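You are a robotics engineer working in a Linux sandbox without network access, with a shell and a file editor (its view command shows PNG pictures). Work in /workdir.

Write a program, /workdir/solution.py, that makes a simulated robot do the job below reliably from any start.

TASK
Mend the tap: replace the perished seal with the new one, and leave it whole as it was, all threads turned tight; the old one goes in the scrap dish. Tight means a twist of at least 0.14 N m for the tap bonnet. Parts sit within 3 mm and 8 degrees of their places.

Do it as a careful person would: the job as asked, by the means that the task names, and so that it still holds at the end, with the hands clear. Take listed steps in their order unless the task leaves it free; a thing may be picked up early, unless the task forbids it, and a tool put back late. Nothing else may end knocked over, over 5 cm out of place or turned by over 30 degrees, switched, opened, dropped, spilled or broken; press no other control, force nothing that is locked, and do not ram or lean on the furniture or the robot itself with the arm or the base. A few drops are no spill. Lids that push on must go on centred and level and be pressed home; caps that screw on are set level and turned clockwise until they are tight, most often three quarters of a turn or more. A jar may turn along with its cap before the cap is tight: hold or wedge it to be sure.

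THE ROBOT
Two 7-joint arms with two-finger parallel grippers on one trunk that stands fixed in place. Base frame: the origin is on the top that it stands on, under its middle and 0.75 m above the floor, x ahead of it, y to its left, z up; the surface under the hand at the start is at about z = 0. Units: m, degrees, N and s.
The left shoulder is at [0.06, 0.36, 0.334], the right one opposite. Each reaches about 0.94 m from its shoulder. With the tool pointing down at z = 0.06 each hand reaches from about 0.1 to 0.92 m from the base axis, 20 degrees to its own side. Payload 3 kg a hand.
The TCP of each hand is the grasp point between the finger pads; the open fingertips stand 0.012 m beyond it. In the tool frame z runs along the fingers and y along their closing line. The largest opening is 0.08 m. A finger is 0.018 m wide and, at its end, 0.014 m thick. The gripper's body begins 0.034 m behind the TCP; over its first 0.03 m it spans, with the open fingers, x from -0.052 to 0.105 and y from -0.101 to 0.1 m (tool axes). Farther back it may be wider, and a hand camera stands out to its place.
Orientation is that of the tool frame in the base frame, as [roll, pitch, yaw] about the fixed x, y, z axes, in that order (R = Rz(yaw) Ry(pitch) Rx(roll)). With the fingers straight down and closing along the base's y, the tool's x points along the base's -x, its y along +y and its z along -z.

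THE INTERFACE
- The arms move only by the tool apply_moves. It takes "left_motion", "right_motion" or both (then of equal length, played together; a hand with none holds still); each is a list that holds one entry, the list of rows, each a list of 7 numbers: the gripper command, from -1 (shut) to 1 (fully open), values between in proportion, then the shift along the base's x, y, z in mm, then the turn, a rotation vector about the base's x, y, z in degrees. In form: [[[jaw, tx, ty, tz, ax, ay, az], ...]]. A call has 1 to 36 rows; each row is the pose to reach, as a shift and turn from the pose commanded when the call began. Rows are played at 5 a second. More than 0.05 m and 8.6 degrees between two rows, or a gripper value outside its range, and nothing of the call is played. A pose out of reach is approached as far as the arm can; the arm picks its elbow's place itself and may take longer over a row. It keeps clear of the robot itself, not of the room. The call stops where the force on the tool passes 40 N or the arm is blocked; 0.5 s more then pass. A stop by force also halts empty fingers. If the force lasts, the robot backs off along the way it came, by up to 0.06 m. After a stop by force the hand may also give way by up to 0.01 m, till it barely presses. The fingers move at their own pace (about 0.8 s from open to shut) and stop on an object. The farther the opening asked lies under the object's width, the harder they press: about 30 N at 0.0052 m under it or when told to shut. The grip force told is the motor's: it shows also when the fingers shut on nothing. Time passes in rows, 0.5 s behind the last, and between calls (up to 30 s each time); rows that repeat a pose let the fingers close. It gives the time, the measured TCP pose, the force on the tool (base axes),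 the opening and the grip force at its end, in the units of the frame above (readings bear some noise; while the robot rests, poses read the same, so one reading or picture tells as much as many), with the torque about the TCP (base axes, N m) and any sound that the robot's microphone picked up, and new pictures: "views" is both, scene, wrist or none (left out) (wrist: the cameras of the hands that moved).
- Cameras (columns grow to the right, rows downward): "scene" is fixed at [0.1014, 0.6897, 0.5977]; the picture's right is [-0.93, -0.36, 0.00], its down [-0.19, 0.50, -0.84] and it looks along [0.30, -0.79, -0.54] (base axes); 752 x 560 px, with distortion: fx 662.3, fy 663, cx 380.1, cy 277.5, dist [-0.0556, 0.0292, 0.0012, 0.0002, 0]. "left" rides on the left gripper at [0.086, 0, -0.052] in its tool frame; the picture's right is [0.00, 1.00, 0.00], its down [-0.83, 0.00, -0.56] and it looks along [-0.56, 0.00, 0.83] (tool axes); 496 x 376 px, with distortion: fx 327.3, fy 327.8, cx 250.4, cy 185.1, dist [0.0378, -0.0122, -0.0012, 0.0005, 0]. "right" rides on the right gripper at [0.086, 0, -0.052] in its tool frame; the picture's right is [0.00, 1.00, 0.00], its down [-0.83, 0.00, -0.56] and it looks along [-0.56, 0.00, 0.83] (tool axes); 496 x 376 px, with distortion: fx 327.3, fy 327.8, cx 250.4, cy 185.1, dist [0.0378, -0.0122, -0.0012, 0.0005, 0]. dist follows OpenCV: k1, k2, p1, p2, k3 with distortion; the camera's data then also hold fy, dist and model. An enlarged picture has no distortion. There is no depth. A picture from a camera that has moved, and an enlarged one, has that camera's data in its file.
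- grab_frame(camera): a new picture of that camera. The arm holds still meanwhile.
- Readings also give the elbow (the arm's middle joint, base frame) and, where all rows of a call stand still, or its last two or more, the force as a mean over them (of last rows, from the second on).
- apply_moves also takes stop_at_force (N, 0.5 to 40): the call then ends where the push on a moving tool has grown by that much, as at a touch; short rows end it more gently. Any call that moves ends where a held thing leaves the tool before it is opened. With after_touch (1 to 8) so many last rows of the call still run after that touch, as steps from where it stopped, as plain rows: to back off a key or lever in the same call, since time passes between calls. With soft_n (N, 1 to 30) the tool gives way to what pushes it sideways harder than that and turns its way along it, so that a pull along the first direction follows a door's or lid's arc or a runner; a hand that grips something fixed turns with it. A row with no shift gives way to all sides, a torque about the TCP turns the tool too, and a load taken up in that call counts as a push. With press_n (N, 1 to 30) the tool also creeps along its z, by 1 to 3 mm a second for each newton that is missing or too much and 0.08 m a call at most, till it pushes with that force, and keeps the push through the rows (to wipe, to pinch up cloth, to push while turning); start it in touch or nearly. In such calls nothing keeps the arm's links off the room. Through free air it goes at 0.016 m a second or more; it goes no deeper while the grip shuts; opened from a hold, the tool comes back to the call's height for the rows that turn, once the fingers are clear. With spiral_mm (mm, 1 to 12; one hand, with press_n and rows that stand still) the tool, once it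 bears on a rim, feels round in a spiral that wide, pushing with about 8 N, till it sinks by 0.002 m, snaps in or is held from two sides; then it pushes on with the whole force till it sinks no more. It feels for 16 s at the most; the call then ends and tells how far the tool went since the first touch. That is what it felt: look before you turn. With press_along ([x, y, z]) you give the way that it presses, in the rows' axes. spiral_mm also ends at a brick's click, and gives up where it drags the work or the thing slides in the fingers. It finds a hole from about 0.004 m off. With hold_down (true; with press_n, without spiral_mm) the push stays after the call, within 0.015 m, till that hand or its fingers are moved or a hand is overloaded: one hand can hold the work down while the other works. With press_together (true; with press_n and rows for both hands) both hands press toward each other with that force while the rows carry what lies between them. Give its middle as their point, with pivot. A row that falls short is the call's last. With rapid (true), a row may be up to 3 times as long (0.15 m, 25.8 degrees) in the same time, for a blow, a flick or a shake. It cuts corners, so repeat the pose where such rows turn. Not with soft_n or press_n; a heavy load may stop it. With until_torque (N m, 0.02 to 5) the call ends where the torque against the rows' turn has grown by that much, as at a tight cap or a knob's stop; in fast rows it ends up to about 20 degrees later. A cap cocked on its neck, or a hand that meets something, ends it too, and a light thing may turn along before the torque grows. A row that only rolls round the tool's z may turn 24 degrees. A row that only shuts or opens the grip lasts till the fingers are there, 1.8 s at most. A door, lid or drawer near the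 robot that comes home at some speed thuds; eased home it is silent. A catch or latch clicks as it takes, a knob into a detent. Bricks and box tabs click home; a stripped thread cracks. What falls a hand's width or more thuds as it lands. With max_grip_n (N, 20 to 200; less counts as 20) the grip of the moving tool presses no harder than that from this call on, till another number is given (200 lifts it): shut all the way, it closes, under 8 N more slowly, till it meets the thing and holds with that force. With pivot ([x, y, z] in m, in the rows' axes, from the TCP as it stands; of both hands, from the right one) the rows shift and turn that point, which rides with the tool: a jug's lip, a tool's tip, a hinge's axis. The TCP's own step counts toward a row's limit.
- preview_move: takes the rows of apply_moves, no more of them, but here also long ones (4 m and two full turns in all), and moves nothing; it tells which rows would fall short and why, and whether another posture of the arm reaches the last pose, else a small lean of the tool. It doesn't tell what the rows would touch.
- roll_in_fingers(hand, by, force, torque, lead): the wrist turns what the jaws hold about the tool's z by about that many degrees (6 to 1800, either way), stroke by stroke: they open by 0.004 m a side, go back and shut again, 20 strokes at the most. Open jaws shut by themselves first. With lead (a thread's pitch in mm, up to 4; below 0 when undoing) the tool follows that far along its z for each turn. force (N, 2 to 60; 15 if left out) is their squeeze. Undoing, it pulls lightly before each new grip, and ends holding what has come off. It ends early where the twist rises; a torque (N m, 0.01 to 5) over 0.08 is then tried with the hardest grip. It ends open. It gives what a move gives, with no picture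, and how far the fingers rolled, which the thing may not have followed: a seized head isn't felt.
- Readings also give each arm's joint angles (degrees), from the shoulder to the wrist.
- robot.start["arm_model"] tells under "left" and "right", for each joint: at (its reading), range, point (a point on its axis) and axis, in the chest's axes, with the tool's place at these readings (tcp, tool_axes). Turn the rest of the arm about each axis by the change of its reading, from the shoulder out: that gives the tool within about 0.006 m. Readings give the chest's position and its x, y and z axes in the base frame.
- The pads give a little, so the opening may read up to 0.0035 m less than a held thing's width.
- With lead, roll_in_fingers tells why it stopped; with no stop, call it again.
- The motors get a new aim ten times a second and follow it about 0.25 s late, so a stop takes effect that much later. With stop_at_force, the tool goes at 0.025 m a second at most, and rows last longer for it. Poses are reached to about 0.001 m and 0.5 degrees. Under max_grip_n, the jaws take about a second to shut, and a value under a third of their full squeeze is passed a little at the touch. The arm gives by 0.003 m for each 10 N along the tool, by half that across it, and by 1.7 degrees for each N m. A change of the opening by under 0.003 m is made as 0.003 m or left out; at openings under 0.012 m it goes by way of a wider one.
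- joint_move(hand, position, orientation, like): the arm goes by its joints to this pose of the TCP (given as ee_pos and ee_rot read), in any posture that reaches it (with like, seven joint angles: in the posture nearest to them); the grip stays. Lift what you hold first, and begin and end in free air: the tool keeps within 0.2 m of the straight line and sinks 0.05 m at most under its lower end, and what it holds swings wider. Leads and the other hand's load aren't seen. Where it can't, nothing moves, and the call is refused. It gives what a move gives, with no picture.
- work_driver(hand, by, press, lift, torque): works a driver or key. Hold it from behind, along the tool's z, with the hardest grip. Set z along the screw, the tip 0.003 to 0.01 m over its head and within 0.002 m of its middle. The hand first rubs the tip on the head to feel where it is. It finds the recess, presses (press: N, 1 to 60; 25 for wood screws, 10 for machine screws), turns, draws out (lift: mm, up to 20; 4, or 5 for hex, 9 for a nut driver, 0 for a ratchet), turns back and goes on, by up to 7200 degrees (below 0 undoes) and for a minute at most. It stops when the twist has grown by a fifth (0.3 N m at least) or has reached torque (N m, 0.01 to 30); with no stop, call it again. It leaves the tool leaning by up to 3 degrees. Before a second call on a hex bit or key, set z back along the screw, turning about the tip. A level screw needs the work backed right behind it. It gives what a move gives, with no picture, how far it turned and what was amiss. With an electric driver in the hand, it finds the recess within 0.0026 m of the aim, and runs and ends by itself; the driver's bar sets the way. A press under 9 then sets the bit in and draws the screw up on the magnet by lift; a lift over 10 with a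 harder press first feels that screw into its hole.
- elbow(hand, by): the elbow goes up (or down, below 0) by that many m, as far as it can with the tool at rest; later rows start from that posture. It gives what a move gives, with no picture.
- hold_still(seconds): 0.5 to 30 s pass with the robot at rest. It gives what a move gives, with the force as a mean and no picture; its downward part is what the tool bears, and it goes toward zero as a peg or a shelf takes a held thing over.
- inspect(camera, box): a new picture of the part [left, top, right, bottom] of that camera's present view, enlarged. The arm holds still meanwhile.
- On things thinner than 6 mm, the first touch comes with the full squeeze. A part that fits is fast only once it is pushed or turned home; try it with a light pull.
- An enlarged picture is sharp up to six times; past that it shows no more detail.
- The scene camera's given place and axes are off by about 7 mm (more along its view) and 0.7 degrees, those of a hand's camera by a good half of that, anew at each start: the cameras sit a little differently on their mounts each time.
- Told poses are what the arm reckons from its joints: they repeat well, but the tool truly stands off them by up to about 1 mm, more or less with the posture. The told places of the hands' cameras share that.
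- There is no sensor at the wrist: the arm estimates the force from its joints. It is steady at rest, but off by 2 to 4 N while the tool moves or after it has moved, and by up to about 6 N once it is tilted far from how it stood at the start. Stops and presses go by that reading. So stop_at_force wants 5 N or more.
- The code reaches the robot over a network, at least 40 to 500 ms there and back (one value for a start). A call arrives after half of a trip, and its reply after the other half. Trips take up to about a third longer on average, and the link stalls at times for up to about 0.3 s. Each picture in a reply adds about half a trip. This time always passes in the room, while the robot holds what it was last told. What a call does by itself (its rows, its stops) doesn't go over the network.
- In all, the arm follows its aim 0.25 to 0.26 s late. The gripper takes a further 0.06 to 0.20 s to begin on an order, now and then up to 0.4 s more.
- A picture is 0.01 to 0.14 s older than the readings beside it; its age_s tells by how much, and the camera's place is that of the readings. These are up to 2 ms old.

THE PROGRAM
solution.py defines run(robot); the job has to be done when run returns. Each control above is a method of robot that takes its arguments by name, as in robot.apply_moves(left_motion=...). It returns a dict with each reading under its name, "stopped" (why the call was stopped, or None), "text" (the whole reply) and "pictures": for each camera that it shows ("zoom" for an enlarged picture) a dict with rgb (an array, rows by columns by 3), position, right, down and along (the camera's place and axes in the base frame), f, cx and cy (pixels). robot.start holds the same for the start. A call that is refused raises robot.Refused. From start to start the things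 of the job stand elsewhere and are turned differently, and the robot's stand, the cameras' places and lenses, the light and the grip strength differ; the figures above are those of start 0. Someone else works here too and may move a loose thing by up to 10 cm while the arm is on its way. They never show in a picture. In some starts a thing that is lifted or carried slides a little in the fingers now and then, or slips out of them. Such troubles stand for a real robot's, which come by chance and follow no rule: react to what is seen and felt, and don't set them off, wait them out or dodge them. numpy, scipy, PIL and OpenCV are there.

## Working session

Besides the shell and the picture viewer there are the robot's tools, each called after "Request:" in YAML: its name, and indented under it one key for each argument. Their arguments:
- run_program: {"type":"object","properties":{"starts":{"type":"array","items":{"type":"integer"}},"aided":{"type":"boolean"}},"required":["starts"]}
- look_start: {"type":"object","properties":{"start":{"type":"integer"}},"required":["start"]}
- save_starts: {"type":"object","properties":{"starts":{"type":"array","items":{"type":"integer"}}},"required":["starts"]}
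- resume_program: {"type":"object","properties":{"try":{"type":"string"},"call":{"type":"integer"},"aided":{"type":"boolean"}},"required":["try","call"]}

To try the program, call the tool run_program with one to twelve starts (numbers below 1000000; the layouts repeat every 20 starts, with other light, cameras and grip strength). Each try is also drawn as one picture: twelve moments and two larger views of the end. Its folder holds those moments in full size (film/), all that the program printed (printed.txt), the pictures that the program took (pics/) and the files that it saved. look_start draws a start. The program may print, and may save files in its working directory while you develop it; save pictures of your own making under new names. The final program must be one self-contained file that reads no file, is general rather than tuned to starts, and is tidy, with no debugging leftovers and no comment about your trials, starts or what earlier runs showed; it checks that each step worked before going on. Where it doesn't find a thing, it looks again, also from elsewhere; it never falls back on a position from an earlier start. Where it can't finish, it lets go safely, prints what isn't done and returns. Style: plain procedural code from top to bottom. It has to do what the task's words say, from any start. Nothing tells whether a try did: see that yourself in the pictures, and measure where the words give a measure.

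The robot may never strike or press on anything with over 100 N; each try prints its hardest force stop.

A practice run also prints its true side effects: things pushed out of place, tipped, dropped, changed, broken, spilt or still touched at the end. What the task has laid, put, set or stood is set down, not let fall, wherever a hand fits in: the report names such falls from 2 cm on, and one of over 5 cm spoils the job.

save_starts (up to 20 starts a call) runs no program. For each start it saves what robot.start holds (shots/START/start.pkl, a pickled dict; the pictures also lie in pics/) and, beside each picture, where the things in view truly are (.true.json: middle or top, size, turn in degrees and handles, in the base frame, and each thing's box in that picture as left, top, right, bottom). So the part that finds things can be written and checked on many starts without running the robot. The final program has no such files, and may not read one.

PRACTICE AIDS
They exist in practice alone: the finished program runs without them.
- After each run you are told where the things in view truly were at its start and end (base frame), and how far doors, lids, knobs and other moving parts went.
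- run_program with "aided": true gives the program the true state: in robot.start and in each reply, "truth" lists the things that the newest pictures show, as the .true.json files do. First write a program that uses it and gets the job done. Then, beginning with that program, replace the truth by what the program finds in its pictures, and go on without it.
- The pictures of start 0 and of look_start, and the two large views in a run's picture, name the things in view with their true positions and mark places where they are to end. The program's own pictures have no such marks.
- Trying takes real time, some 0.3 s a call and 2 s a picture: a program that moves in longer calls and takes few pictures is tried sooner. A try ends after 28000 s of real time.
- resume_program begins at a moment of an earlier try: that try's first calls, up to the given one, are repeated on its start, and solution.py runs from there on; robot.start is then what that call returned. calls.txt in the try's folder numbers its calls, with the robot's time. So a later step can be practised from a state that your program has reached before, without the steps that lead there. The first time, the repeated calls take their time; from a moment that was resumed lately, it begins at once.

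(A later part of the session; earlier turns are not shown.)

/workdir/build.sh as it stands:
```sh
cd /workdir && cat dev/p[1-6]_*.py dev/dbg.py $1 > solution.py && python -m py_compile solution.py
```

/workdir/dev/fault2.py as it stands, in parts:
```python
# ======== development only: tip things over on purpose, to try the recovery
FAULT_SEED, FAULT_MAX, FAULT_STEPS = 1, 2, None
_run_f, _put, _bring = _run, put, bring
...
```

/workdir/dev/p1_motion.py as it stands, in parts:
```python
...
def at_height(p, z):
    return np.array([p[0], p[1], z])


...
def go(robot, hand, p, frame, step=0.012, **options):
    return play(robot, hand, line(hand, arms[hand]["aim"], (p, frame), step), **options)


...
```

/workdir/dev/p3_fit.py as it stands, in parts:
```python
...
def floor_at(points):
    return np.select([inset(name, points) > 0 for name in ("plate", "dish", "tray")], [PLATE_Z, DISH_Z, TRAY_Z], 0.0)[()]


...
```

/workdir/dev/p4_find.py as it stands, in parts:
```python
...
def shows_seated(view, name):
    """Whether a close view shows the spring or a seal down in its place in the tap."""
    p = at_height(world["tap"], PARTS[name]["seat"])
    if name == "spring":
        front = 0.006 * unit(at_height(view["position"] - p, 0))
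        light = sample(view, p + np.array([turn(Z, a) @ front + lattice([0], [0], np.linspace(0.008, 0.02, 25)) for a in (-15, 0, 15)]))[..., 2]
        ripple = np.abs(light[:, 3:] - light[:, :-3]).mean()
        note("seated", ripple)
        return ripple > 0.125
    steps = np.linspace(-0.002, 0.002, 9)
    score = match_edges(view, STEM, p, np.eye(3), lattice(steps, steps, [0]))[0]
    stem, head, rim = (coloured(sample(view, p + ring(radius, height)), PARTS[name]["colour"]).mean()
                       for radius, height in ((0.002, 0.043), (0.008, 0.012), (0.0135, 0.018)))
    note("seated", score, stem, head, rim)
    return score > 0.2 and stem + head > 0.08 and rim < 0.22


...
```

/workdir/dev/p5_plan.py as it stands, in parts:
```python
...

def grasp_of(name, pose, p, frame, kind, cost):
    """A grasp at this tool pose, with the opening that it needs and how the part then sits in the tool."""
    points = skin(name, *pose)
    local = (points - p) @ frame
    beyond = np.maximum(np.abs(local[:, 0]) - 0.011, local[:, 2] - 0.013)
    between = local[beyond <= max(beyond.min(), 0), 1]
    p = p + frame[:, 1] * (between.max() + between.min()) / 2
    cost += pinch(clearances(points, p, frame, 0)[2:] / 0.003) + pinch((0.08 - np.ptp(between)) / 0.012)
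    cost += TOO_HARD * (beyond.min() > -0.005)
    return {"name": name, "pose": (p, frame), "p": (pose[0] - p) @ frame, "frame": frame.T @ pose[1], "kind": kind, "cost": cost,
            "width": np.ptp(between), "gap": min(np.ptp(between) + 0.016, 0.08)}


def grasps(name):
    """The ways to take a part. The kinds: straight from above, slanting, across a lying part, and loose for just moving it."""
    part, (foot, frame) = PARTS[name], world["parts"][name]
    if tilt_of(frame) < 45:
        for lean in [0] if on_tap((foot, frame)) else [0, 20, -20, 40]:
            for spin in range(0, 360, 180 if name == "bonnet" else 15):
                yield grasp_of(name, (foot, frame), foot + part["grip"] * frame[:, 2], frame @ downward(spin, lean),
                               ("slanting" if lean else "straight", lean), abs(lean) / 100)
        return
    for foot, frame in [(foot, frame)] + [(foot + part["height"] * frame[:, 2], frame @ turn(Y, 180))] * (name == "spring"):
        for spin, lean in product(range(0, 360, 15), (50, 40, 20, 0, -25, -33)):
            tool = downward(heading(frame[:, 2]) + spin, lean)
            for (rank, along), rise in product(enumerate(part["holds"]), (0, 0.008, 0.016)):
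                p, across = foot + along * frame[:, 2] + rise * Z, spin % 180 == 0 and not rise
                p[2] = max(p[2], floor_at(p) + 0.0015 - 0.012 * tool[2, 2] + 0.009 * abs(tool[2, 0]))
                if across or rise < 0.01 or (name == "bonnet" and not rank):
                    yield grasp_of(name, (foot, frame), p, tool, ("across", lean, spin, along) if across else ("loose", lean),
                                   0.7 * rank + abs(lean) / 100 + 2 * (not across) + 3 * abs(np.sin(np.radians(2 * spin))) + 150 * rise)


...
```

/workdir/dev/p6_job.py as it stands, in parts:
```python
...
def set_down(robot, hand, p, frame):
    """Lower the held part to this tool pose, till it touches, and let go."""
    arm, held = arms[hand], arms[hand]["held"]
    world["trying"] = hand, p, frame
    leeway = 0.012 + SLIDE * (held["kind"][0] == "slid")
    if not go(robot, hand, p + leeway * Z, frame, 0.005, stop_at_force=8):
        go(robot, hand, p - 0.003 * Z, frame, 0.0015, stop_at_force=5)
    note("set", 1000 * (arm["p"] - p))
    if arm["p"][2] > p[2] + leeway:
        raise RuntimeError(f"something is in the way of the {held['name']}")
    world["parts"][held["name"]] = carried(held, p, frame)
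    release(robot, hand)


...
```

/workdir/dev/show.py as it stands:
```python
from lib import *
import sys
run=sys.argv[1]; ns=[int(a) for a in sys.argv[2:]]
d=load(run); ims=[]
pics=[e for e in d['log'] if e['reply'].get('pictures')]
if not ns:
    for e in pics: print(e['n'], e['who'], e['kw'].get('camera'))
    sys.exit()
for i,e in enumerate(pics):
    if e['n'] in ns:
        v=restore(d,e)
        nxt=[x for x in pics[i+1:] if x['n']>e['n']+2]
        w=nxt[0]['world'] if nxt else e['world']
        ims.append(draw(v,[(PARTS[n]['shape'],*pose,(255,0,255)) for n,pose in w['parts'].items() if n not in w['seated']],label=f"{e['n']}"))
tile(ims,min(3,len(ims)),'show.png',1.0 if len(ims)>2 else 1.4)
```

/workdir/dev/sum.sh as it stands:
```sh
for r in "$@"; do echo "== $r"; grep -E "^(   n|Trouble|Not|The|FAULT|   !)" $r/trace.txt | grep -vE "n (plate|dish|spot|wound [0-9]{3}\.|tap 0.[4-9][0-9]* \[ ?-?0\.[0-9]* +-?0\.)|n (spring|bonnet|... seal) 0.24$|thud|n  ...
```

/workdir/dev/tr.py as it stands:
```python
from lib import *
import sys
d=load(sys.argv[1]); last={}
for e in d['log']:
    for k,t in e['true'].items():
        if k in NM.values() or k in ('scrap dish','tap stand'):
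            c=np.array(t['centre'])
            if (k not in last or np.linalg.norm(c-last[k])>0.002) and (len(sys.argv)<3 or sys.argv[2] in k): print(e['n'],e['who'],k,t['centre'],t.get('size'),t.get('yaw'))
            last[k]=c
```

```bash
cd /workdir/dev; export OMP_NUM_THREADS=1 OPENBLAS_NUM_THREADS=1; python - <<'E'
s=open('p5_plan.py').read()
s=s.replace('''def grasp_of(''','''def off_floor(p, frame):
    """This place of the tool, raised if need be so that the fingertips just clear what is under them."""
    return at_height(p, max(p[2], floor_at(p) + 0.0015 - 0.012 * frame[2, 2] + 0.009 * abs(frame[2, 0])))


def grasp_of(''',1)
s=s.replace('''                p, across = foot + along * frame[:, 2] + rise * Z, spin % 180 == 0 and not rise
                p[2] = max(p[2], floor_at(p) + 0.0015 - 0.012 * tool[2, 2] + 0.009 * abs(tool[2, 0]))
''','''                p, across = off_floor(foot + along * frame[:, 2] + rise * Z, tool), spin % 180 == 0 and not rise
''')
open('p5_plan.py','w').write(s)
s=open('p6_job.py').read()
s=s.replace('go(robot, hand, p - 0.003 * Z, frame, 0.0015, stop_at_force=5)','go(robot, hand, off_floor(p - 0.003 * Z, frame), frame, 0.0015, stop_at_force=5)')
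open('p6_job.py','w').write(s)
E
sed -i 's/^FAULT_SEED, FAULT_MAX, FAULT_STEPS = 1,/FAULT_SEED, FAULT_MAX, FAULT_STEPS = 2,/' fault2.py; sh /workdir/build.sh dev/fault2.py; grep -l "passed its limit" ../runs/*/trace.txt
```

```text
../runs/009_start0/trace.txt
../runs/013_start2/trace.txt
../runs/017_start14/trace.txt
../runs/017_start5/trace.txt
../runs/018_start14/trace.txt
../runs/035_start23/trace.txt
```

Request:
run_program:
  starts: [0,1,3,4,6,7,9,10]
  aided: true

```text
start 0: the program ran to its end; ended at 547 s after 231 calls; force stops 0; side effects: none; picture: runs/036_start0/film.png
truly, at the start (base frame, m): tap stand middle [0.346, -0.018, 0.049], turned -97.0 degrees; new seal middle [0.262, -0.203, 0.028], turned -134.0 degrees; tap bonnet middle [0.339, -0.017, 0.117], turned -97.0 degrees; tap scrap top [0.306, 0.179, 0.009], turned -89.0 degrees; tap leaflet middle [0.598, -0.063, 0.133], turned -91.0 degrees; tap kit tray middle [0.354, 0.01, 0.007], turned -89.0 degrees; scrap dish middle [0.306, 0.179, 0.016], turned -89.0 degrees
truly, at the end (base frame, m): tap stand middle [0.346, -0.018, 0.049], turned -97.0 degrees; new seal middle [0.339, -0.017, 0.098], turned -135.0 degrees; tap spring middle [0.338, -0.017, 0.098], turned 171.0 degrees; tap bonnet middle [0.339, -0.017, 0.117], turned -101.0 degrees; perished seal middle [0.304, 0.179, 0.017], turned 34.0 degrees; tap scrap top [0.306, 0.179, 0.009], turned -89.0 degrees
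Trouble: dropped
Trouble: the fingers did not close on the spring
The tap is mended.
real s 781 cpu 40

start 1: the program ran to its end; ended at 565 s after 280 calls; force stops 0; side effects: none; picture: runs/036_start1/film.png
truly, at the start (base frame, m): tap stand middle [0.317, 0.051, 0.049], turned -86.0 degrees; new seal middle [0.255, -0.139, 0.028], turned 76.0 degrees; tap bonnet middle [0.309, 0.05, 0.117], turned -86.0 degrees; tap scrap top [0.261, 0.265, 0.009], turned -88.0 degrees; tap leaflet middle [0.571, 0.03, 0.133], turned -93.0 degrees; scrap dish middle [0.261, 0.265, 0.016], turned -88.0 degrees; tap kit tray middle [0.311, 0.097, 0.007], turned -88.0 degrees
truly, at the end (base frame, m): tap stand middle [0.317, 0.051, 0.049], turned -86.0 degrees; new seal middle [0.302, 0.043, 0.025], turned -155.0 degrees; tap spring middle [0.356, 0.207, 0.016], turned -55.0 degrees; tap bonnet middle [0.233, 0.153, 0.02], turned 106.0 degrees; perished seal middle [0.265, 0.266, 0.032], turned 35.0 degrees; tap scrap top [0.261, 0.265, 0.009], turned -88.0 degrees
Trouble: no hand fits round the new seal
Trouble: no hand fits round the new seal
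Not done: fit the new seal; put the spring back; screw the bonnet on tight
real s 805 cpu 68

start 3: the program ran to its end; ended at 956 s after 335 calls; force stops 0; side effects: none; picture: runs/036_start3/film.png
truly, at the start (base frame, m): tap stand middle [0.234, 0.003, 0.049], turned -99.0 degrees; new seal middle [0.156, -0.141, 0.028], turned -98.0 degrees; tap bonnet middle [0.227, 0.004, 0.117], turned -99.0 degrees; tap scrap top [0.192, 0.2, 0.009], turned -89.0 degrees; tap leaflet middle [0.523, 0.041, 0.133], turned -89.0 degrees; scrap dish middle [0.192, 0.2, 0.016], turned -89.0 degrees; tap kit tray middle [0.241, 0.031, 0.007], turned -89.0 degrees
truly, at the end (base frame, m): tap stand middle [0.234, 0.003, 0.049], turned -99.0 degrees; tap bonnet middle [0.226, 0.004, 0.117], turned -101.0 degrees; perished seal middle [0.191, 0.199, 0.032], turned -24.0 degrees; tap scrap top [0.192, 0.2, 0.009], turned -89.0 degrees
Trouble: the new seal slipped out of the fingers
Trouble: the fingers did not close on the bonnet
The tap is mended.
real s 1294 cpu 94

start 4: the program ran to its end; ended at 660 s after 282 calls; force stops 0; side effects: none; picture: runs/036_start4/film.png
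truly, at the start (base frame, m): tap stand middle [0.379, -0.061, 0.049], turned -75.0 degrees; new seal middle [0.204, -0.172, 0.023], turned 28.0 degrees; tap bonnet middle [0.372, -0.063, 0.117], turned -75.0 degrees; tap scrap top [0.31, 0.126, 0.009], turned -88.0 degrees; tap leaflet middle [0.617, -0.231, 0.133], turned -88.0 degrees; scrap dish middle [0.31, 0.126, 0.016], turned -88.0 degrees; tap kit tray middle [0.361, -0.042, 0.007], turned -88.0 degrees
truly, at the end (base frame, m): tap stand middle [0.379, -0.06, 0.049], turned -75.0 degrees; new seal middle [0.372, -0.062, 0.098], turned 18.0 degrees; tap spring middle [0.373, -0.063, 0.098], turned -51.0 degrees; tap bonnet middle [0.372, -0.062, 0.117], turned -76.0 degrees; perished seal middle [0.312, 0.126, 0.017], turned 98.0 degrees; tap scrap top [0.31, 0.127, 0.009], turned -88.0 degrees
Trouble: dropped
Trouble: the fingers did not close on the spring
The tap is mended.
real s 938 cpu 55

start 6: the program ran to its end; ended at 648 s after 259 calls; force stops 0; side effects: none; picture: runs/036_start6/film.png
truly, at the start (base frame, m): tap stand middle [0.394, 0.096, 0.049], turned -77.0 degrees; new seal middle [0.293, -0.109, 0.028], turned -154.0 degrees; tap bonnet middle [0.386, 0.095, 0.117], turned -77.0 degrees; tap scrap top [0.32, 0.255, 0.009], turned -91.0 degrees; tap leaflet middle [0.619, 0.017, 0.133], turned -90.0 degrees; scrap dish middle [0.32, 0.255, 0.016], turned -91.0 degrees
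truly, at the end (base frame, m): tap stand middle [0.393, 0.096, 0.049], turned -77.0 degrees; new seal middle [0.386, 0.094, 0.098], turned -154.0 degrees; tap spring middle [0.386, 0.095, 0.098], turned -30.0 degrees; tap bonnet middle [0.386, 0.094, 0.117], turned -78.0 degrees; perished seal middle [0.316, 0.257, 0.017], turned 162.0 degrees; tap scrap top [0.32, 0.255, 0.009], turned -91.0 degrees
Trouble: the bonnet slipped out of the fingers
Trouble: the bonnet slipped out of the fingers
The tap is mended.
real s 917 cpu 74

start 7: the program ran to its end; ended at 579 s after 225 calls; force stops 0; side effects: none; picture: runs/036_start7/film.png
truly, at the start (base frame, m): tap stand middle [0.28, -0.03, 0.049], turned -99.0 degrees; new seal middle [0.207, -0.131, 0.028], turned 32.0 degrees; tap bonnet middle [0.273, -0.028, 0.117], turned -99.0 degrees; tap scrap top [0.254, 0.147, 0.009], turned -96.0 degrees; tap leaflet middle [0.559, -0.076, 0.133], turned -89.0 degrees; scrap dish middle [0.254, 0.147, 0.016], turned -96.0 degrees
truly, at the end (base frame, m): tap stand middle [0.28, -0.029, 0.049], turned -99.0 degrees; tap spring middle [0.273, -0.027, 0.098], turned 150.0 degrees; tap bonnet middle [0.273, -0.027, 0.117], turned -102.0 degrees; perished seal middle [0.262, 0.143, 0.017], turned 119.0 degrees; tap scrap top [0.254, 0.147, 0.009], turned -96.0 degrees
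Trouble: dropped
Trouble: the spring is not where it was
The tap is mended.
real s 844 cpu 39

start 9: the program ran to its end; ended at 525 s after 210 calls; force stops 0; side effects: none; picture: runs/036_start9/film.png
truly, at the start (base frame, m): tap stand middle [0.375, -0.043, 0.049], turned -90.0 degrees; new seal middle [0.27, -0.087, 0.028], turned 172.0 degrees; tap bonnet middle [0.367, -0.043, 0.117], turned -90.0 degrees; tap scrap top [0.272, 0.107, 0.009], turned -84.0 degrees; tap leaflet middle [0.614, 0.015, 0.133], turned -87.0 degrees; scrap dish middle [0.272, 0.107, 0.016], turned -84.0 degrees
truly, at the end (base frame, m): tap stand middle [0.375, -0.043, 0.049], turned -90.0 degrees; new seal middle [0.368, -0.043, 0.098], turned 170.0 degrees; tap spring middle [0.368, -0.043, 0.098], turned -90.0 degrees; tap bonnet middle [0.368, -0.043, 0.117], turned 89.0 degrees; perished seal middle [0.282, 0.105, 0.017], turned -135.0 degrees; tap scrap top [0.272, 0.107, 0.009], turned -84.0 degrees
FAULT old seal [ 0.349 -0.03   0.184] 0.13
Trouble: dropped
The tap is mended.
real s 758 cpu 37

start 10: the program ran to its end; ended at 2460 s after 791 calls; force stops 0; side effects: none; picture: runs/036_start10/film.png
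truly, at the start (base frame, m): tap stand middle [0.373, -0.009, 0.049], turned -85.0 degrees; new seal middle [0.339, -0.244, 0.028], turned 11.0 degrees; tap bonnet middle [0.366, -0.009, 0.117], turned -85.0 degrees; tap scrap top [0.298, 0.161, 0.009], turned -89.0 degrees; tap leaflet middle [0.621, 0.088, 0.133], turned -87.0 degrees; scrap dish middle [0.298, 0.161, 0.016], turned -89.0 degrees; tap kit tray middle [0.345, -0.009, 0.007], turned -89.0 degrees
truly, at the end (base frame, m): tap stand middle [0.37, -0.009, 0.049], turned -85.0 degrees; new seal middle [0.353, -0.008, 0.097], turned -59.0 degrees; tap spring middle [0.357, -0.154, 0.016], turned -75.0 degrees; tap bonnet middle [0.379, 0.121, 0.021], turned -120.0 degrees; perished seal middle [0.297, 0.162, 0.032], turned -85.0 degrees; tap scrap top [0.297, 0.16, 0.009], turned -89.0 degrees
Trouble: the spring does not go into the tap
Trouble: the spring does not go into the tap
Not done: put the spring back; screw the bonnet on tight
real s 4457 cpu 88
```

```bash
cd /workdir; W=1500 sh dev/sum.sh runs/036_start10 runs/036_start3 runs/036_start6 runs/036_start0 runs/036_start4; cd dev; python tr.py 036_start10 "new seal" | head -20; grep -n "seated\|FAULT" ../runs/036_start10/trace.txt | head
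```

```text
== runs/036_start10
tap 0.55 [8.63 1.54]|FAULT bonnet [0.38 0.124 0.09 ] 0.1|Trouble: dropped|bonnet 0.43|seated 0.67|set [ 0.1 -0. 0.9]|spring 0.7| ! [left hand out of reach, approached as far as the arm can: row 1]|tap 0.63 [ 0.54 -1.47]|seated 0.58 1.0 0.62 0.12|hold 0.52 [-0. -0. -1.]|set [ 0.24 0.12 -0.4 ]|old seal 0.58| ! [right hand out of reach, approached as far as the arm can: row 1]|new seal 0.66|FAULT new seal [ 0.356 -0.028 0.146] 0.13|Trouble: dropped|tap 0.52 [-1.1 1.51]|seated 0.23 0.0 0.5 0.0|spring 0.65|insert 0 0 [1.65 0.11 9.1 ]|insert 1.5 0 [ 1.5 0.2 10.6]|insert -1.5 0 [0.9 0.32 7.9 ]|insert 0 1.2 [ 1.16 -0.05 9. ]|insert 0 -1.2 [1.24 0.07 9.7 ]|insert 3 0 [ 1.25 0.19 12.1 ]|insert -3 0 [0.85 0.03 6.5 ]|insert 2 1 [ 1.44 0.66 10.4 ]|insert -2 -1 [1.06 0.05 8. ]|insert 2 -1 [ 1.52e+00 -1.00e-02 1.15e+01]|insert -2 1 [0.98 0.32 6.7 ]|Trouble: the spring does not go into the tap|set [ 0. -0.1 -0.1]|spring 0.66|spring 0.69|insert 0 0 [ 1.03 0.02 11.2 ]|insert 1.5 0 [ 0.93 -0.29 12.7 ]|insert -1.5 0 [ 0.93 -0.08 9. ]|insert 0 1.2 [ 1.03 0.32 10. ]|insert 0 -1.2 [ 1.13 -0.08 11.2 ]|insert 3 0 [ 0.73 0.22 13.9 ]|insert -3 0 [1.13 0.02 7.1 ]|insert 2 1 [ 1.03 0.02 11.8 ]|insert -2 -1 [1.03 0.12 8.8 ]|insert 2 -1 [ 0.53 -0.18 13.9 ]|insert -2 1 [1.03 0.02 8.1 ]|Trouble: the spring does not go into the tap|set [ 0. -0. -0.]|spring 0.71|spring 0.69|insert 0 0 [ 0.54 -0.14 11.2 ]|insert 1.5 0 [ 1.04 0.36 11.5 ]|insert -1.5 0 [1.44 0.27 8.6 ]|insert 0 1.2 [1.04 0.36 9.7 ]|insert 0 -1.2 

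== runs/036_start3
tap 0.57 [ 4.31 -1.74]|FAULT bonnet [0.294 0.1 0.112] 0.13|Trouble: dropped|bonnet 0.52|seated 0.82|set [-0.2 0.3 -0.3]|spring 0.66|seated 0.57 1.0 0.62 0.12|hold 0.46 [ 0. 0. -1.]|set [ 0.51 0.14 -0.8 ]|old seal 0.64| ! [right hand out of reach, approached as far as the arm can: row 1]|new seal 0.68|FAULT new seal [ 0.192 -0.104 0.101] 0.07|Trouble: dropped|new seal 0.49|new seal 0.51|Trouble: the new seal slipped out of the fingers|new seal 0.48|set [ 0.31 -0.14 -0.53]|new seal 0.5|new seal 0.54|Trouble: the new seal slipped out of the fingers| ! [right hand out of reach, approached as far as the arm can: row 1]|new seal 0.46|new seal 0.49|set [-0.35 -0.55 0.82]|new seal 0.54|new seal 0.48|set [ 0.68 -0.43 0.67]|new seal 0.63| ! [right hand out of reach, approached as far as the arm can: row 1]|new seal 0.65|hold 0.41 [-0. -0. -1.8]|insert 0 0 [-0.13 0.01 0.3 ]|seated 0.45 0.0 0.5 0.0|spring 0.65|insert 0 0 [ 0.59 -0.17 -0.3 ]|seated 0.51|bonnet 0.58|set [ 0.27 -0.2 -1.21]| ! [left hand out of reach, approached as far as the arm can: row 1]|bonnet 0.6|bonnet 0.61|Trouble: the fingers did not close on the bonnet| ! [right hand out of reach, approached as far as the arm can: row 1]|bonnet 0.6|bonnet 0.63|set [ 0.1 -0.2 -0.4]|bonnet 0.58| ! [left hand out of reach, approached as far as the arm can: row 1]|bonnet 0.59|hold 0.45 [ 0.07 0.12 -0.15]|insert 0 0 [-0.14 0.32 0.55]|wound 1085.2 0.38|The tap is mended.|

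== runs/036_start6
tap 0.53 [ 5.08 -0.43]|FAULT bonnet [0.393 0.147 0.17 ] 0.17|Trouble: dropped|bonnet 0.5|seated 0.72|set [ 0.3 -0.4 3.1]|spring 0.64|seated 0.57 1.0 0.71 0.12|FAULT old seal [0.378 0.14 0.154] 0.13|Trouble: dropped| ! [right hand out of reach, approached as far as the arm can: row 1]|seated 0.19 0.0 0.0 0.0|old seal 0.39|old seal 0.52|set [-0.34 0.18 -0.46]|old seal 0.6|new seal 0.69|hold 0.49 [-0. 0. 0.6]|insert 0 0 [0.37 0.09 0.4 ]|seated 0.6 0.0 0.54 0.0|spring 0.69|insert 0 0 [0.03 0.14 0. ]|seated 0.4| ! [left hand out of reach, approached as far as the arm can: row 1]|bonnet 0.42|Trouble: the bonnet slipped out of the fingers|bonnet 0.53|bonnet 0.47|Trouble: the bonnet slipped out of the fingers|bonnet 0.42|set [ 0.4 -0.03 3.24]|bonnet 0.47|bonnet 0.42|set [ 0.07 -0.08 -3.52]|bonnet 0.61|bonnet 0.62|bonnet 0.64|hold 0.41 [-0.09 0. -0.46]|insert 0 0 [-0.07 -0.39 0.16]|wound 1085.0 0.43|The tap is mended.|

== runs/036_start0
tap 0.55 [6.03 0.54]|hold 0.48 [-0.15 -0.04 -0.12]|set [ 0.2 -0.2 0.2]|bonnet 0.61|seated 0.79|FAULT spring [ 0.344 -0.09 0.109] 0.1|Trouble: dropped|spring 0.62|seated 0.59 1.0 0.58 0.12|FAULT old seal [0.324 0.025 0.159] 0.13|Trouble: dropped|seated 0.21 0.0 0.0 0.0|old seal 0.58|set [-0.27 0.26 -1.93]|old seal 0.5|new seal 0.68|hold 0.44 [-0. 0. 0.6]|insert 0 0 [ 0.23 -0.26 0.4 ]|seated 0.63 0.0 0.5 0.0|spring 0.61|Trouble: the fingers did not close on the spring|spring 0.65|spring 0.64|set [-0.19 -0.55 0.55]| ! [left hand out of reach, approached as far as the arm can: row 1]|spring 0.68|insert 0 0 [ 0.13 -0.27 -0.7 ]|seated 0.45|bonnet 0.61|hold 0.5 [-0.13 0.1 -0.63]|insert 0 0 [ 0.09 -0.04 0.63]|wound 1085.1 0.38|The tap is mended.|

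== runs/036_start4
hold 0.52 [ 0.79 -0.02 -0.69]|set [ 0.7 -0.2 -0.1]|bonnet 0.66|seated 0.88|set [-0.2 0.2 0.6]|spring 0.68|tap 0.61 [-1.35 -0.36]|seated 0.61 1.0 0.67 0.12|FAULT old seal [0.369 0.013 0.111] 0.07|Trouble: dropped|old seal 0.44|old seal 0.49|Trouble: the dish is not where it was|set [ 0.25 -0.03 -2.83]|old seal 0.47|old seal 0.44|set [ 0.29 -0.25 -1.11]|old seal 0.62| ! [right hand out of reach, approached as far as the arm can: row 1]|new seal 0.65|FAULT new seal [ 0.326 -0.111 0.154] 0.13|Trouble: dropped|new seal 0.6|new seal 0.58|set [ 0.17 -0.25 -0.09]|new seal 0.57|new seal 0.67|set [ 0.09 0.03 -0.12]|new seal 0.63|new seal 0.66|hold 0.5 [ 0. -0. -1.]|tap 0.52 [1. 0.25]|insert 0 0 [-0.14 0.16 -0.1 ]|seated 0.45 0.0 0.54 0.0|spring 0.66|Trouble: the fingers did not close on the spring| ! [left hand out of reach, approached as far as the arm can: row 1]|spring 0.71|insert 0 0 [ 0.54 -0.38 -0.8 ]|seated 0.53|bonnet 0.66|hold 0.5 [ 0.1 -0.12 -0.85]|insert 0 0 [-0.27 -0.29 0.35]|wound 1013.7 -0.03|wound 1085.1 0.35|The tap is mended.|

1 get_bearings/shift/go new seal [0.339, -0.244, 0.028] [0.02, 0.02, 0.046] 11.0
98 bring/pick/shift/go new seal [0.34, -0.244, 0.088] [0.02, 0.02, 0.046] 10.0
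99 bring/put/travel new seal [0.362, -0.023, 0.123] [0.02, 0.02, 0.046] -92.0
100 bring/put/jaws new seal [0.36, -0.015, 0.098] [0.02, 0.02, 0.046] -75.0
60:FAULT bonnet [0.38  0.124 0.09 ] 0.1
77:   n seated 0.67
101:   n seated 0.58 1.0 0.62 0.12
137:FAULT new seal [ 0.356 -0.028  0.146] 0.13
143:   n seated 0.23 0.0 0.5 0.0
```

```bash
cd /workdir/dev; export OMP_NUM_THREADS=1; sed -n 138,146p ../runs/036_start10/trace.txt | cut -c1-150; python show.py 036_start10 | sed -n 12,24p; echo; cat ../runs/0[1-3]*/trace.txt | grep -E "n seated [0-9.]+ [0-9.]+ " | awk '{print $3,$4,$5,$6}' | awk '$2+$3>0.08 && $4<0.22' | sort -n | head -30 | tr '\n' '|'; echo;  cat ../runs/0[1-3]*/trace.txt | grep -cE "n seated [0-9.]+ [0-9.]+ "
```

```text
Trouble: dropped
#103 266s bring/let_go/park l [0.3996, 0.5604, 0.4201] [-179.8, 0.1, 179.9] F [-0.9, -1.6, -0.3] Tz -0.02 o 0.0506 0.1 j [-59, -33, 23, 135, 13, 76, -
#104 272s bring/seek/travel l [0.3648, -0.0092, 0.1675] [179.9, 0.1, -179.8] F [-2.1, -0.3, 0.9] Tz 0.02 o 0.0605 0.1 j [-44, -45, 95, 137, 58, 56, 11
#105 bring/seek/zoom inspect left
   n tap 0.52 [-1.1   1.51]
   n seated 0.23 0.0 0.5 0.0
   n plan left ('straight', 0) 0.34 0.25 tap
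#106 276s bring/look_at/travel l [0.2717, -0.1046, 0.0857] [-179.9, -0.1, -164.9] F [0.6, -1.2, 1.1] Tz -0.06 o 0.0605 0.0 j [-48, -45, 117, 130, 62, 
#107 bring/look_at/zoom inspect left
77 bring/look_at/zoom right
83 bring/put/put/has_slid/zoom right
84 bring/put/put/wide right
90 bring/look_at/zoom right
94 bring/look_at/zoom left
105 bring/seek/zoom left
107 bring/look_at/zoom left
113 bring/put/put/insert/zoom left
149 bring/let_go/put/put/wide left
157 bring/seek/survey/wide left
158 bring/seek/survey/wide right
159 bring/seek/candidates/zoom left
160 bring/seek/zoom left

0.23 0.0 0.5 0.0|0.44 0.0 0.67 0.0|0.45 0.0 0.5 0.0|0.45 0.0 0.54 0.0|0.46 0.0 0.5 0.0|0.47 0.0 0.5 0.0|0.47 0.0 0.5 0.0|0.48 0.0 0.5 0.0|0.49 0.0 0.5 0.0|0.49 0.0 0.54 0.0|0.5 1.0 0.58 0.12|0.51 1.0 0.62 0.12|0.51 1.0 0.71 0.12|0.52 0.0 0.54 0.0|0.52 0.0 0.54 0.0|0.52 0.0 0.58 0.0|0.53 0.0 0.5 0.0|0.53 1.0 0.58 0.12|0.54 0.0 0.5 0.0|0.54 0.0 0.5 0.0|0.54 1.0 0.62 0.12|0.55 0.0 0.54 0.0|0.55 0.0 0.54 0.0|0.55 0.0 0.62 0.0|0.55 1.0 0.62 0.08|0.55 1.0 0.62 0.12|0.55 1.0 0.67 0.12|0.55 1.0 0.75 0.12|0.56 0.0 0.5 0.0|0.56 0.0 0.54 0.0|
124
```

```bash
cd /workdir/dev; export OMP_NUM_THREADS=1; python show.py 036_start10 105 113; cp ../pics/show.png ../pics/a.png; python show.py 036_start1 | tail -4; grep -n -B8 "dish is not where" ../runs/036_start4/trace.txt | cut -c1-170;  grep -n -B6 "did not close on the spring" ../runs/036_start4/trace.txt ../runs/036_start0/trace.txt | cut -c1-200
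```

```text
270 bring/seek/candidates/zoom left
271 bring/seek/candidates/zoom right
274 bring/look_at/zoom right
276 bring/look_at/zoom right
123-   n plan right ('across', 40, 0, 0.008) 4.53 0.41 dish
124-#93 206s bring/pick/travel r [0.3548, 0.0253, 0.068] [179.9, -39.7, -40.4] F [2.6, -1.6, -0.7] Tz -0.05 o 0.0357 0.0 j [28, 31, 36, 128, -67, 64, -26] 
125-#94 210s bring/pick/go r [0.3771, 0.0063, 0.0334] [179.9, -39.7, -40.5] F [2.7, -1.7, 0.5] Tz 0.03 o 0.0357 0.0 j [26, 35, 33, 127, -73, 62, -24] 
126-#95 212s bring/pick/jaws r [0.377, 0.0064, 0.0331] [179.7, -40.2, -40.4] F [2.7, -2.0, 0.4] Tz -0.05 o 0.0163 16.1 j [27, 35, 33, 127, -73, 62, -24] 
127-#96 214s bring/pick/shift/go r [0.3477, 0.0311, 0.0788] [179.7, -40.2, -40.4] F [2.0, -2.5, -1.3] Tz -0.02 o 0.0163 16.9 j [28, 30, 37, 128, -66, 66, -26] 
128-#97 220s bring/put/put/travel r [0.2971, 0.1245, 0.0884] [-179.7, -40.3, -175.3] F [1.9, 0.3, 0.4] Tz -0.27 o 0.0163 17.3 j [25, 40, 32, 109, 11, 64, 44] 
129-#98 bring/put/put/wide grab_frame right
130-   n dish 0.39
131:Trouble: the dish is not where it was
../runs/036_start4/trace.txt-276-#199 bring/look_at/zoom inspect left
../runs/036_start4/trace.txt-277-   n spring 0.66
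../runs/036_start4/trace.txt-278-   n plan left ('straight', 0) 0.36 0.2 tap
../runs/036_start4/trace.txt-279-#200 489s bring/pick/travel l [0.4037, 0.1121, 0.071] [180.0, 0.1, -150.2] F [-2.0, 0.8, 0.4] Tz -0.05 o 0.03 0.1 j [40, 13, -4, 151, 3, 16, 64] 
../runs/036_start4/trace.txt-280-#201 493s bring/pick/go l [0.4035, 0.112, 0.0261] [180.0, 0.1, -150.2] F [-1.6, 0.4, 0.9] Tz -0.1 o 0.03 0.0 j [39, 21, -2, 149, 4, 9, 62] 
../runs/036_start4/trace.txt-281-#202 495s bring/pick/jaws l [0.4035, 0.112, 0.0262] [180.0, 0.1, -150.2] F [-1.5, 0.6, 0.9] Tz -0.1 o 0.0 20.7 j [39, 21, -2, 149, 4, 9, 62] 
../runs/036_start4/trace.txt:282:Trouble: the fingers did not close on the spring
--
../runs/036_start0/trace.txt-179-   n spring 0.61
../runs/036_start0/trace.txt-180-   n plan left ('across', 40, 180, 0.018) 2.11 20.7 aside
../runs/036_start0/trace.txt-181-#130 298s bring/pick/travel/park r [0.4001, -0.5605, 0.4204] [179.9, 0.2, -179.8] F [-1.6, 1.0, 0.6] Tz -0.19 o 0.0603 0.2 j [-54, -32, 19, 135, 10, 76, -40] 
../runs/036_start0/trace.txt-182-#131 306s bring/pick/travel l [0.331, -0.146, 0.0562] [179.9, -40.1, 80.1] F [1.1, 1.7, 0.7] Tz -0.02 o 0.03 0.1 j [35, 59, 44, 86, -51, 95, -5] 
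../runs/036_start0/trace.txt-183-#132 309s bring/pick/go l [0.3361, -0.1172, 0.0215] [179.9, -40.0, 80.1] F [-0.2, 1.6, 0.7] Tz -0.17 o 0.03 0.1 j [32, 59, 42, 92, -53, 90, -4] 
../runs/036_start0/trace.txt-184-#133 311s bring/pick/jaws l [0.3361, -0.1172, 0.0215] [179.9, -40.0, 80.1] F [0.0, 1.7, 0.6] Tz -0.15 o 0.0 23.2 j [32, 59, 42, 92, -53, 90, -4] 
../runs/036_start0/trace.txt:185:Trouble: the fingers did not close on the spring
```

View /workdir/pics/a.png

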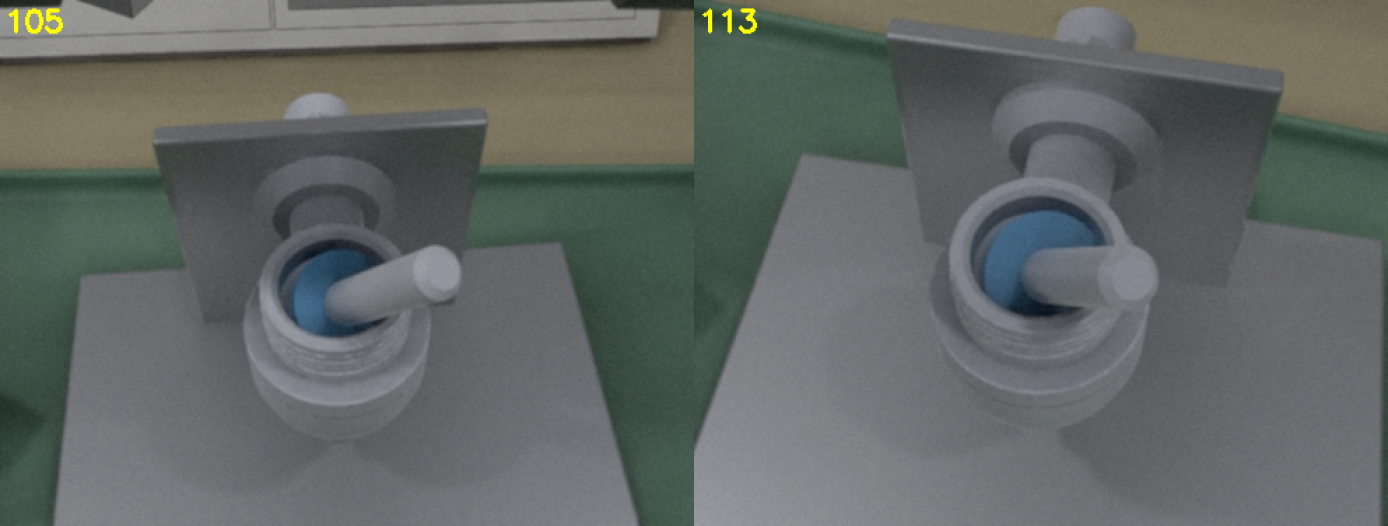

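```bash
cd /workdir/dev; export OMP_NUM_THREADS=1; sed -i 's/return score > 0.2 and stem + head/return score > 0.33 and stem + head/' p4_find.py; python tr.py 036_start4 spring | tail -8 | cut -c1-120; cat t24.py; cat t17.py; python show.py 036_start1 | sed -n '12,30p'; W=1500 sh sum.sh ../runs/036_start1
```

```text
65 bring/put/put/set_down/go tap spring [0.403, 0.112, 0.028] [0.014, 0.014, 0.022] -75.0
66 bring/put/put/set_down/go tap spring [0.403, 0.112, 0.016] [0.014, 0.014, 0.022] -75.0
200 bring/pick/travel tap spring [0.375, 0.066, 0.016] [0.014, 0.014, 0.022] -61.0
201 bring/pick/go tap spring [0.361, 0.042, 0.016] [0.014, 0.014, 0.022] -53.0
222 bring/pick/shift/go tap spring [0.36, 0.042, 0.076] [0.014, 0.014, 0.022] -52.0
223 bring/put/put/travel tap spring [0.373, -0.063, 0.179] [0.014, 0.014, 0.022] -52.0
225 bring/put/put/insert/go tap spring [0.372, -0.063, 0.14] [0.014, 0.014, 0.022] -52.0
226 bring/put/put/insert/go tap spring [0.373, -0.063, 0.098] [0.014, 0.014, 0.022] -51.0
from t17 import *
def sequence(name,goal):
    steps=[]
    for k in range(6):
        t=time.time()
        try: hand,g=plan(name,goal)
        except RuntimeError: return steps+['NONE']
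        o=NOTES[-1][1:]; world['hand']=hand; arms[hand]['frame']=g['pose'][1]
        del world['parts'][name]
        c,(p,f),place=destination(hand,g,goal,obstacles())
        foot,fr=carried(g,p,f)
        if tilt_of(fr)<20: foot,fr=at_height(foot,floor_at(foot)),turn(Z,heading(fr[:,0]))
        world['parts'][name]=foot,fr; TIMES.append(time.time()-t)
        steps.append(f"{hand[0]} {' '.join(map(str,o[1]))} {o[2]:.1f}+{c:.1f}{'^' if tilt_of(fr)<20 else '_'}")
        if place==goal: return steps
    return steps+['LOOP']
TIMES=[]
if __name__=='__main__':
  res=collections.Counter()
  for i in range(N):
    r,name,loc,way=case(rng); s=sequence(name,'dish' if name=='old seal' else 'tap')
    key=s[-1] if s[-1] in('NONE','LOOP') else len(s); res[f'{name} {key}']+=1
    if key in ('NONE','LOOP') or len(s)>4: print(i,r,name,np.round(1000*loc),round(way),' | '.join(s[:4]))
  print(sorted(res.items()),np.mean(TIMES),max(TIMES))
from lib import *
import copy, sys, collections
rng=np.random.default_rng(int(sys.argv[1])); N=int(sys.argv[2])
if not os.path.exists('/tmp/worlds.pkl'):
    W=[]
    for r in runs('017_*')+runs('013_*'):
        d=load(r)
        es=[e for e in d['log'] if e['world'] and len(e['world']['parts'])==4 and not e['world']['seated']]
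        st={k:v for k,v in d['start'].items() if k!='pictures'}
        W.append((r,st,es[0]['world'],es[0]['arms']))
    pickle.dump(W,open('/tmp/worlds.pkl','wb'))
W=pickle.load(open('/tmp/worlds.pkl','rb'))
def case(rng):
    r,st,w,a=W[rng.integers(len(W))]
    setup({'start':st}); world.update(copy.deepcopy(w))
    for h in HANDS: arms[h].update(a[h]); arms[h]['held']=None
    world['wall']=world['fence'][np.abs(world['fence'][:,1]-world['tray'][0][1])<.25,0].min()+.215
    name=rng.choice(['bonnet','spring','bonnet','spring','old seal','new seal'])
    if name in('bonnet','spring'):
        world['seated']={'new seal'}|({'spring'} if name=='bonnet' else set()); set_tap(world['tap'])
    spot=world['parts'][name][0]; tree=cKDTree(obstacles(name))
    while True:
        s=np.clip(rng.uniform(-0.2,1.1),0,1)
        c=world['tap']+s*(spot-world['tap'])+np.r_[rng.normal(0,0.015+0.025*(s<0.2),2),0]
        f=turn(Z,rng.uniform(0,360))@turn(Y,90 if name=='spring' else 100)@turn(Z,90)
        pts=skin(name,0,f); foot=at_height(c-middle(name,(0,f)),0); pts=pts+foot
        fl=floor_at(pts)
        if np.ptp(fl)>0: continue
        foot[2]=fl[0]-pts[:,2].min()
        if tree.query(skin(name,foot,f))[0].min()>0.004: break
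    world['parts'][name]=foot,f
    return r,name,(middle(name,(foot,f))-world['tap'])@world['plate'][1], wrap(heading(f[:,2])-heading(world['plate'][1][:,0]))
if __name__=='__main__':
  res=[]
  for i in range(N):
    r,name,loc,way=case(rng); NOTES.clear(); t=time.time()
    try: plan(name,'dish' if name=='old seal' else 'tap'); o=NOTES[-1][1:]
    except RuntimeError: o=None
    res.append((name,loc,way,o,time.time()-t))
    if o is None or o[2]>9 or o[3]>16: print(r,name,np.round(1000*loc),round(way),o and (o[0],o[1],round(float(o[2]),1),round(float(o[3]),1),o[4]))
  print('none',sum(x[3] is None for x in res),'hard',sum(x[3] is not None and x[3][2]>9 for x in res),'of',N,'time',np.mean([x[4] for x in res]),max(x[4] for x in res))
  print(sorted(collections.Counter(f"{x[0]} {x[3] and x[3][1][0]} {x[3] and x[3][3]>11}" for x in res).items()))
76 bring/look_at/zoom right
82 bring/put/put/has_slid/zoom right
83 bring/put/put/wide right
89 bring/look_at/zoom right
92 bring/look_at/zoom left
103 bring/seek/zoom right
106 bring/seek/survey/wide left
107 bring/seek/survey/wide right
108 bring/seek/zoom left
109 bring/seek/zoom right
113 bring/seek/zoom right
116 bring/seek/survey/wide left
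117 bring/seek/survey/wide right
118 bring/seek/zoom left
119 bring/seek/zoom right
120 bring/seek/candidates/zoom left
121 bring/seek/candidates/zoom right
122 bring/seek/candidates/zoom left
123 bring/seek/candidates/zoom right
== ../runs/036_start1
FAULT bonnet [0.327 0.109 0.148] 0.17|Trouble: dropped| ! [right hand out of reach, approached as far as the arm can: row 1]|bonnet 0.37|seated 0.68|set [ 0.6 -0.2 0.1]|spring 0.63|seated 0.51 1.0 0.62 0.12|hold 0.54 [ 0. -0. 0.6]|set [ 0.54 0.5 -0.4 ]|old seal 0.66|new seal 0.67|FAULT new seal [0.281 0.028 0.118] 0.13|Trouble: dropped|seated 0.18 0.0 0.0 0.0|new seal 0.39|Trouble: no hand fits round the new seal|seated 0.14 0.0 0.0 0.0|new seal 0.34|Trouble: no hand fits round the new seal|seated 0.14 0.0 0.0 0.0|new seal 0.42|Trouble: no hand fits round the new seal|seated 0.1 0.0 0.0 0.0|new seal 0.39|Trouble: no hand fits round the new seal|seated 0.07 0.0 0.0 0.0|new seal 0.32|Trouble: no hand fits round the new seal|seated 0.15 0.0 0.0 0.0|new seal 0.41|Trouble: no hand fits round the new seal|seated 0.13 0.0 0.0 0.0|new seal 0.38|Trouble: no hand fits round the new seal| ! [right hand out of reach, approached as far as the arm can: row 1]|seated 0.0492 0.0 0.0 0.0|new seal 0.34|Trouble: no hand fits round the new seal| ! [right hand out of reach, approached as far as the arm can: row 1]|seated 0.07 0.0 0.0 0.0|new seal 0.41|Trouble: no hand fits round the new seal|seated 0.17 0.0 0.0 0.0|new seal 0.39|Trouble: no hand fits round the new seal|seated 0.13 0.0 0.0 0.0|new seal 0.33|new seal 0.34|new seal 0.42|Trouble: no hand fits round the new seal| ! [right hand out of reach, approached as far as the arm can: row 1]|Not done: fit the new seal; put the spring back; screw
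```

```bash
cd /workdir/dev; export OMP_NUM_THREADS=1; python show.py 036_start1 103 108 109 274 276 106
```

```text
(no output)
```

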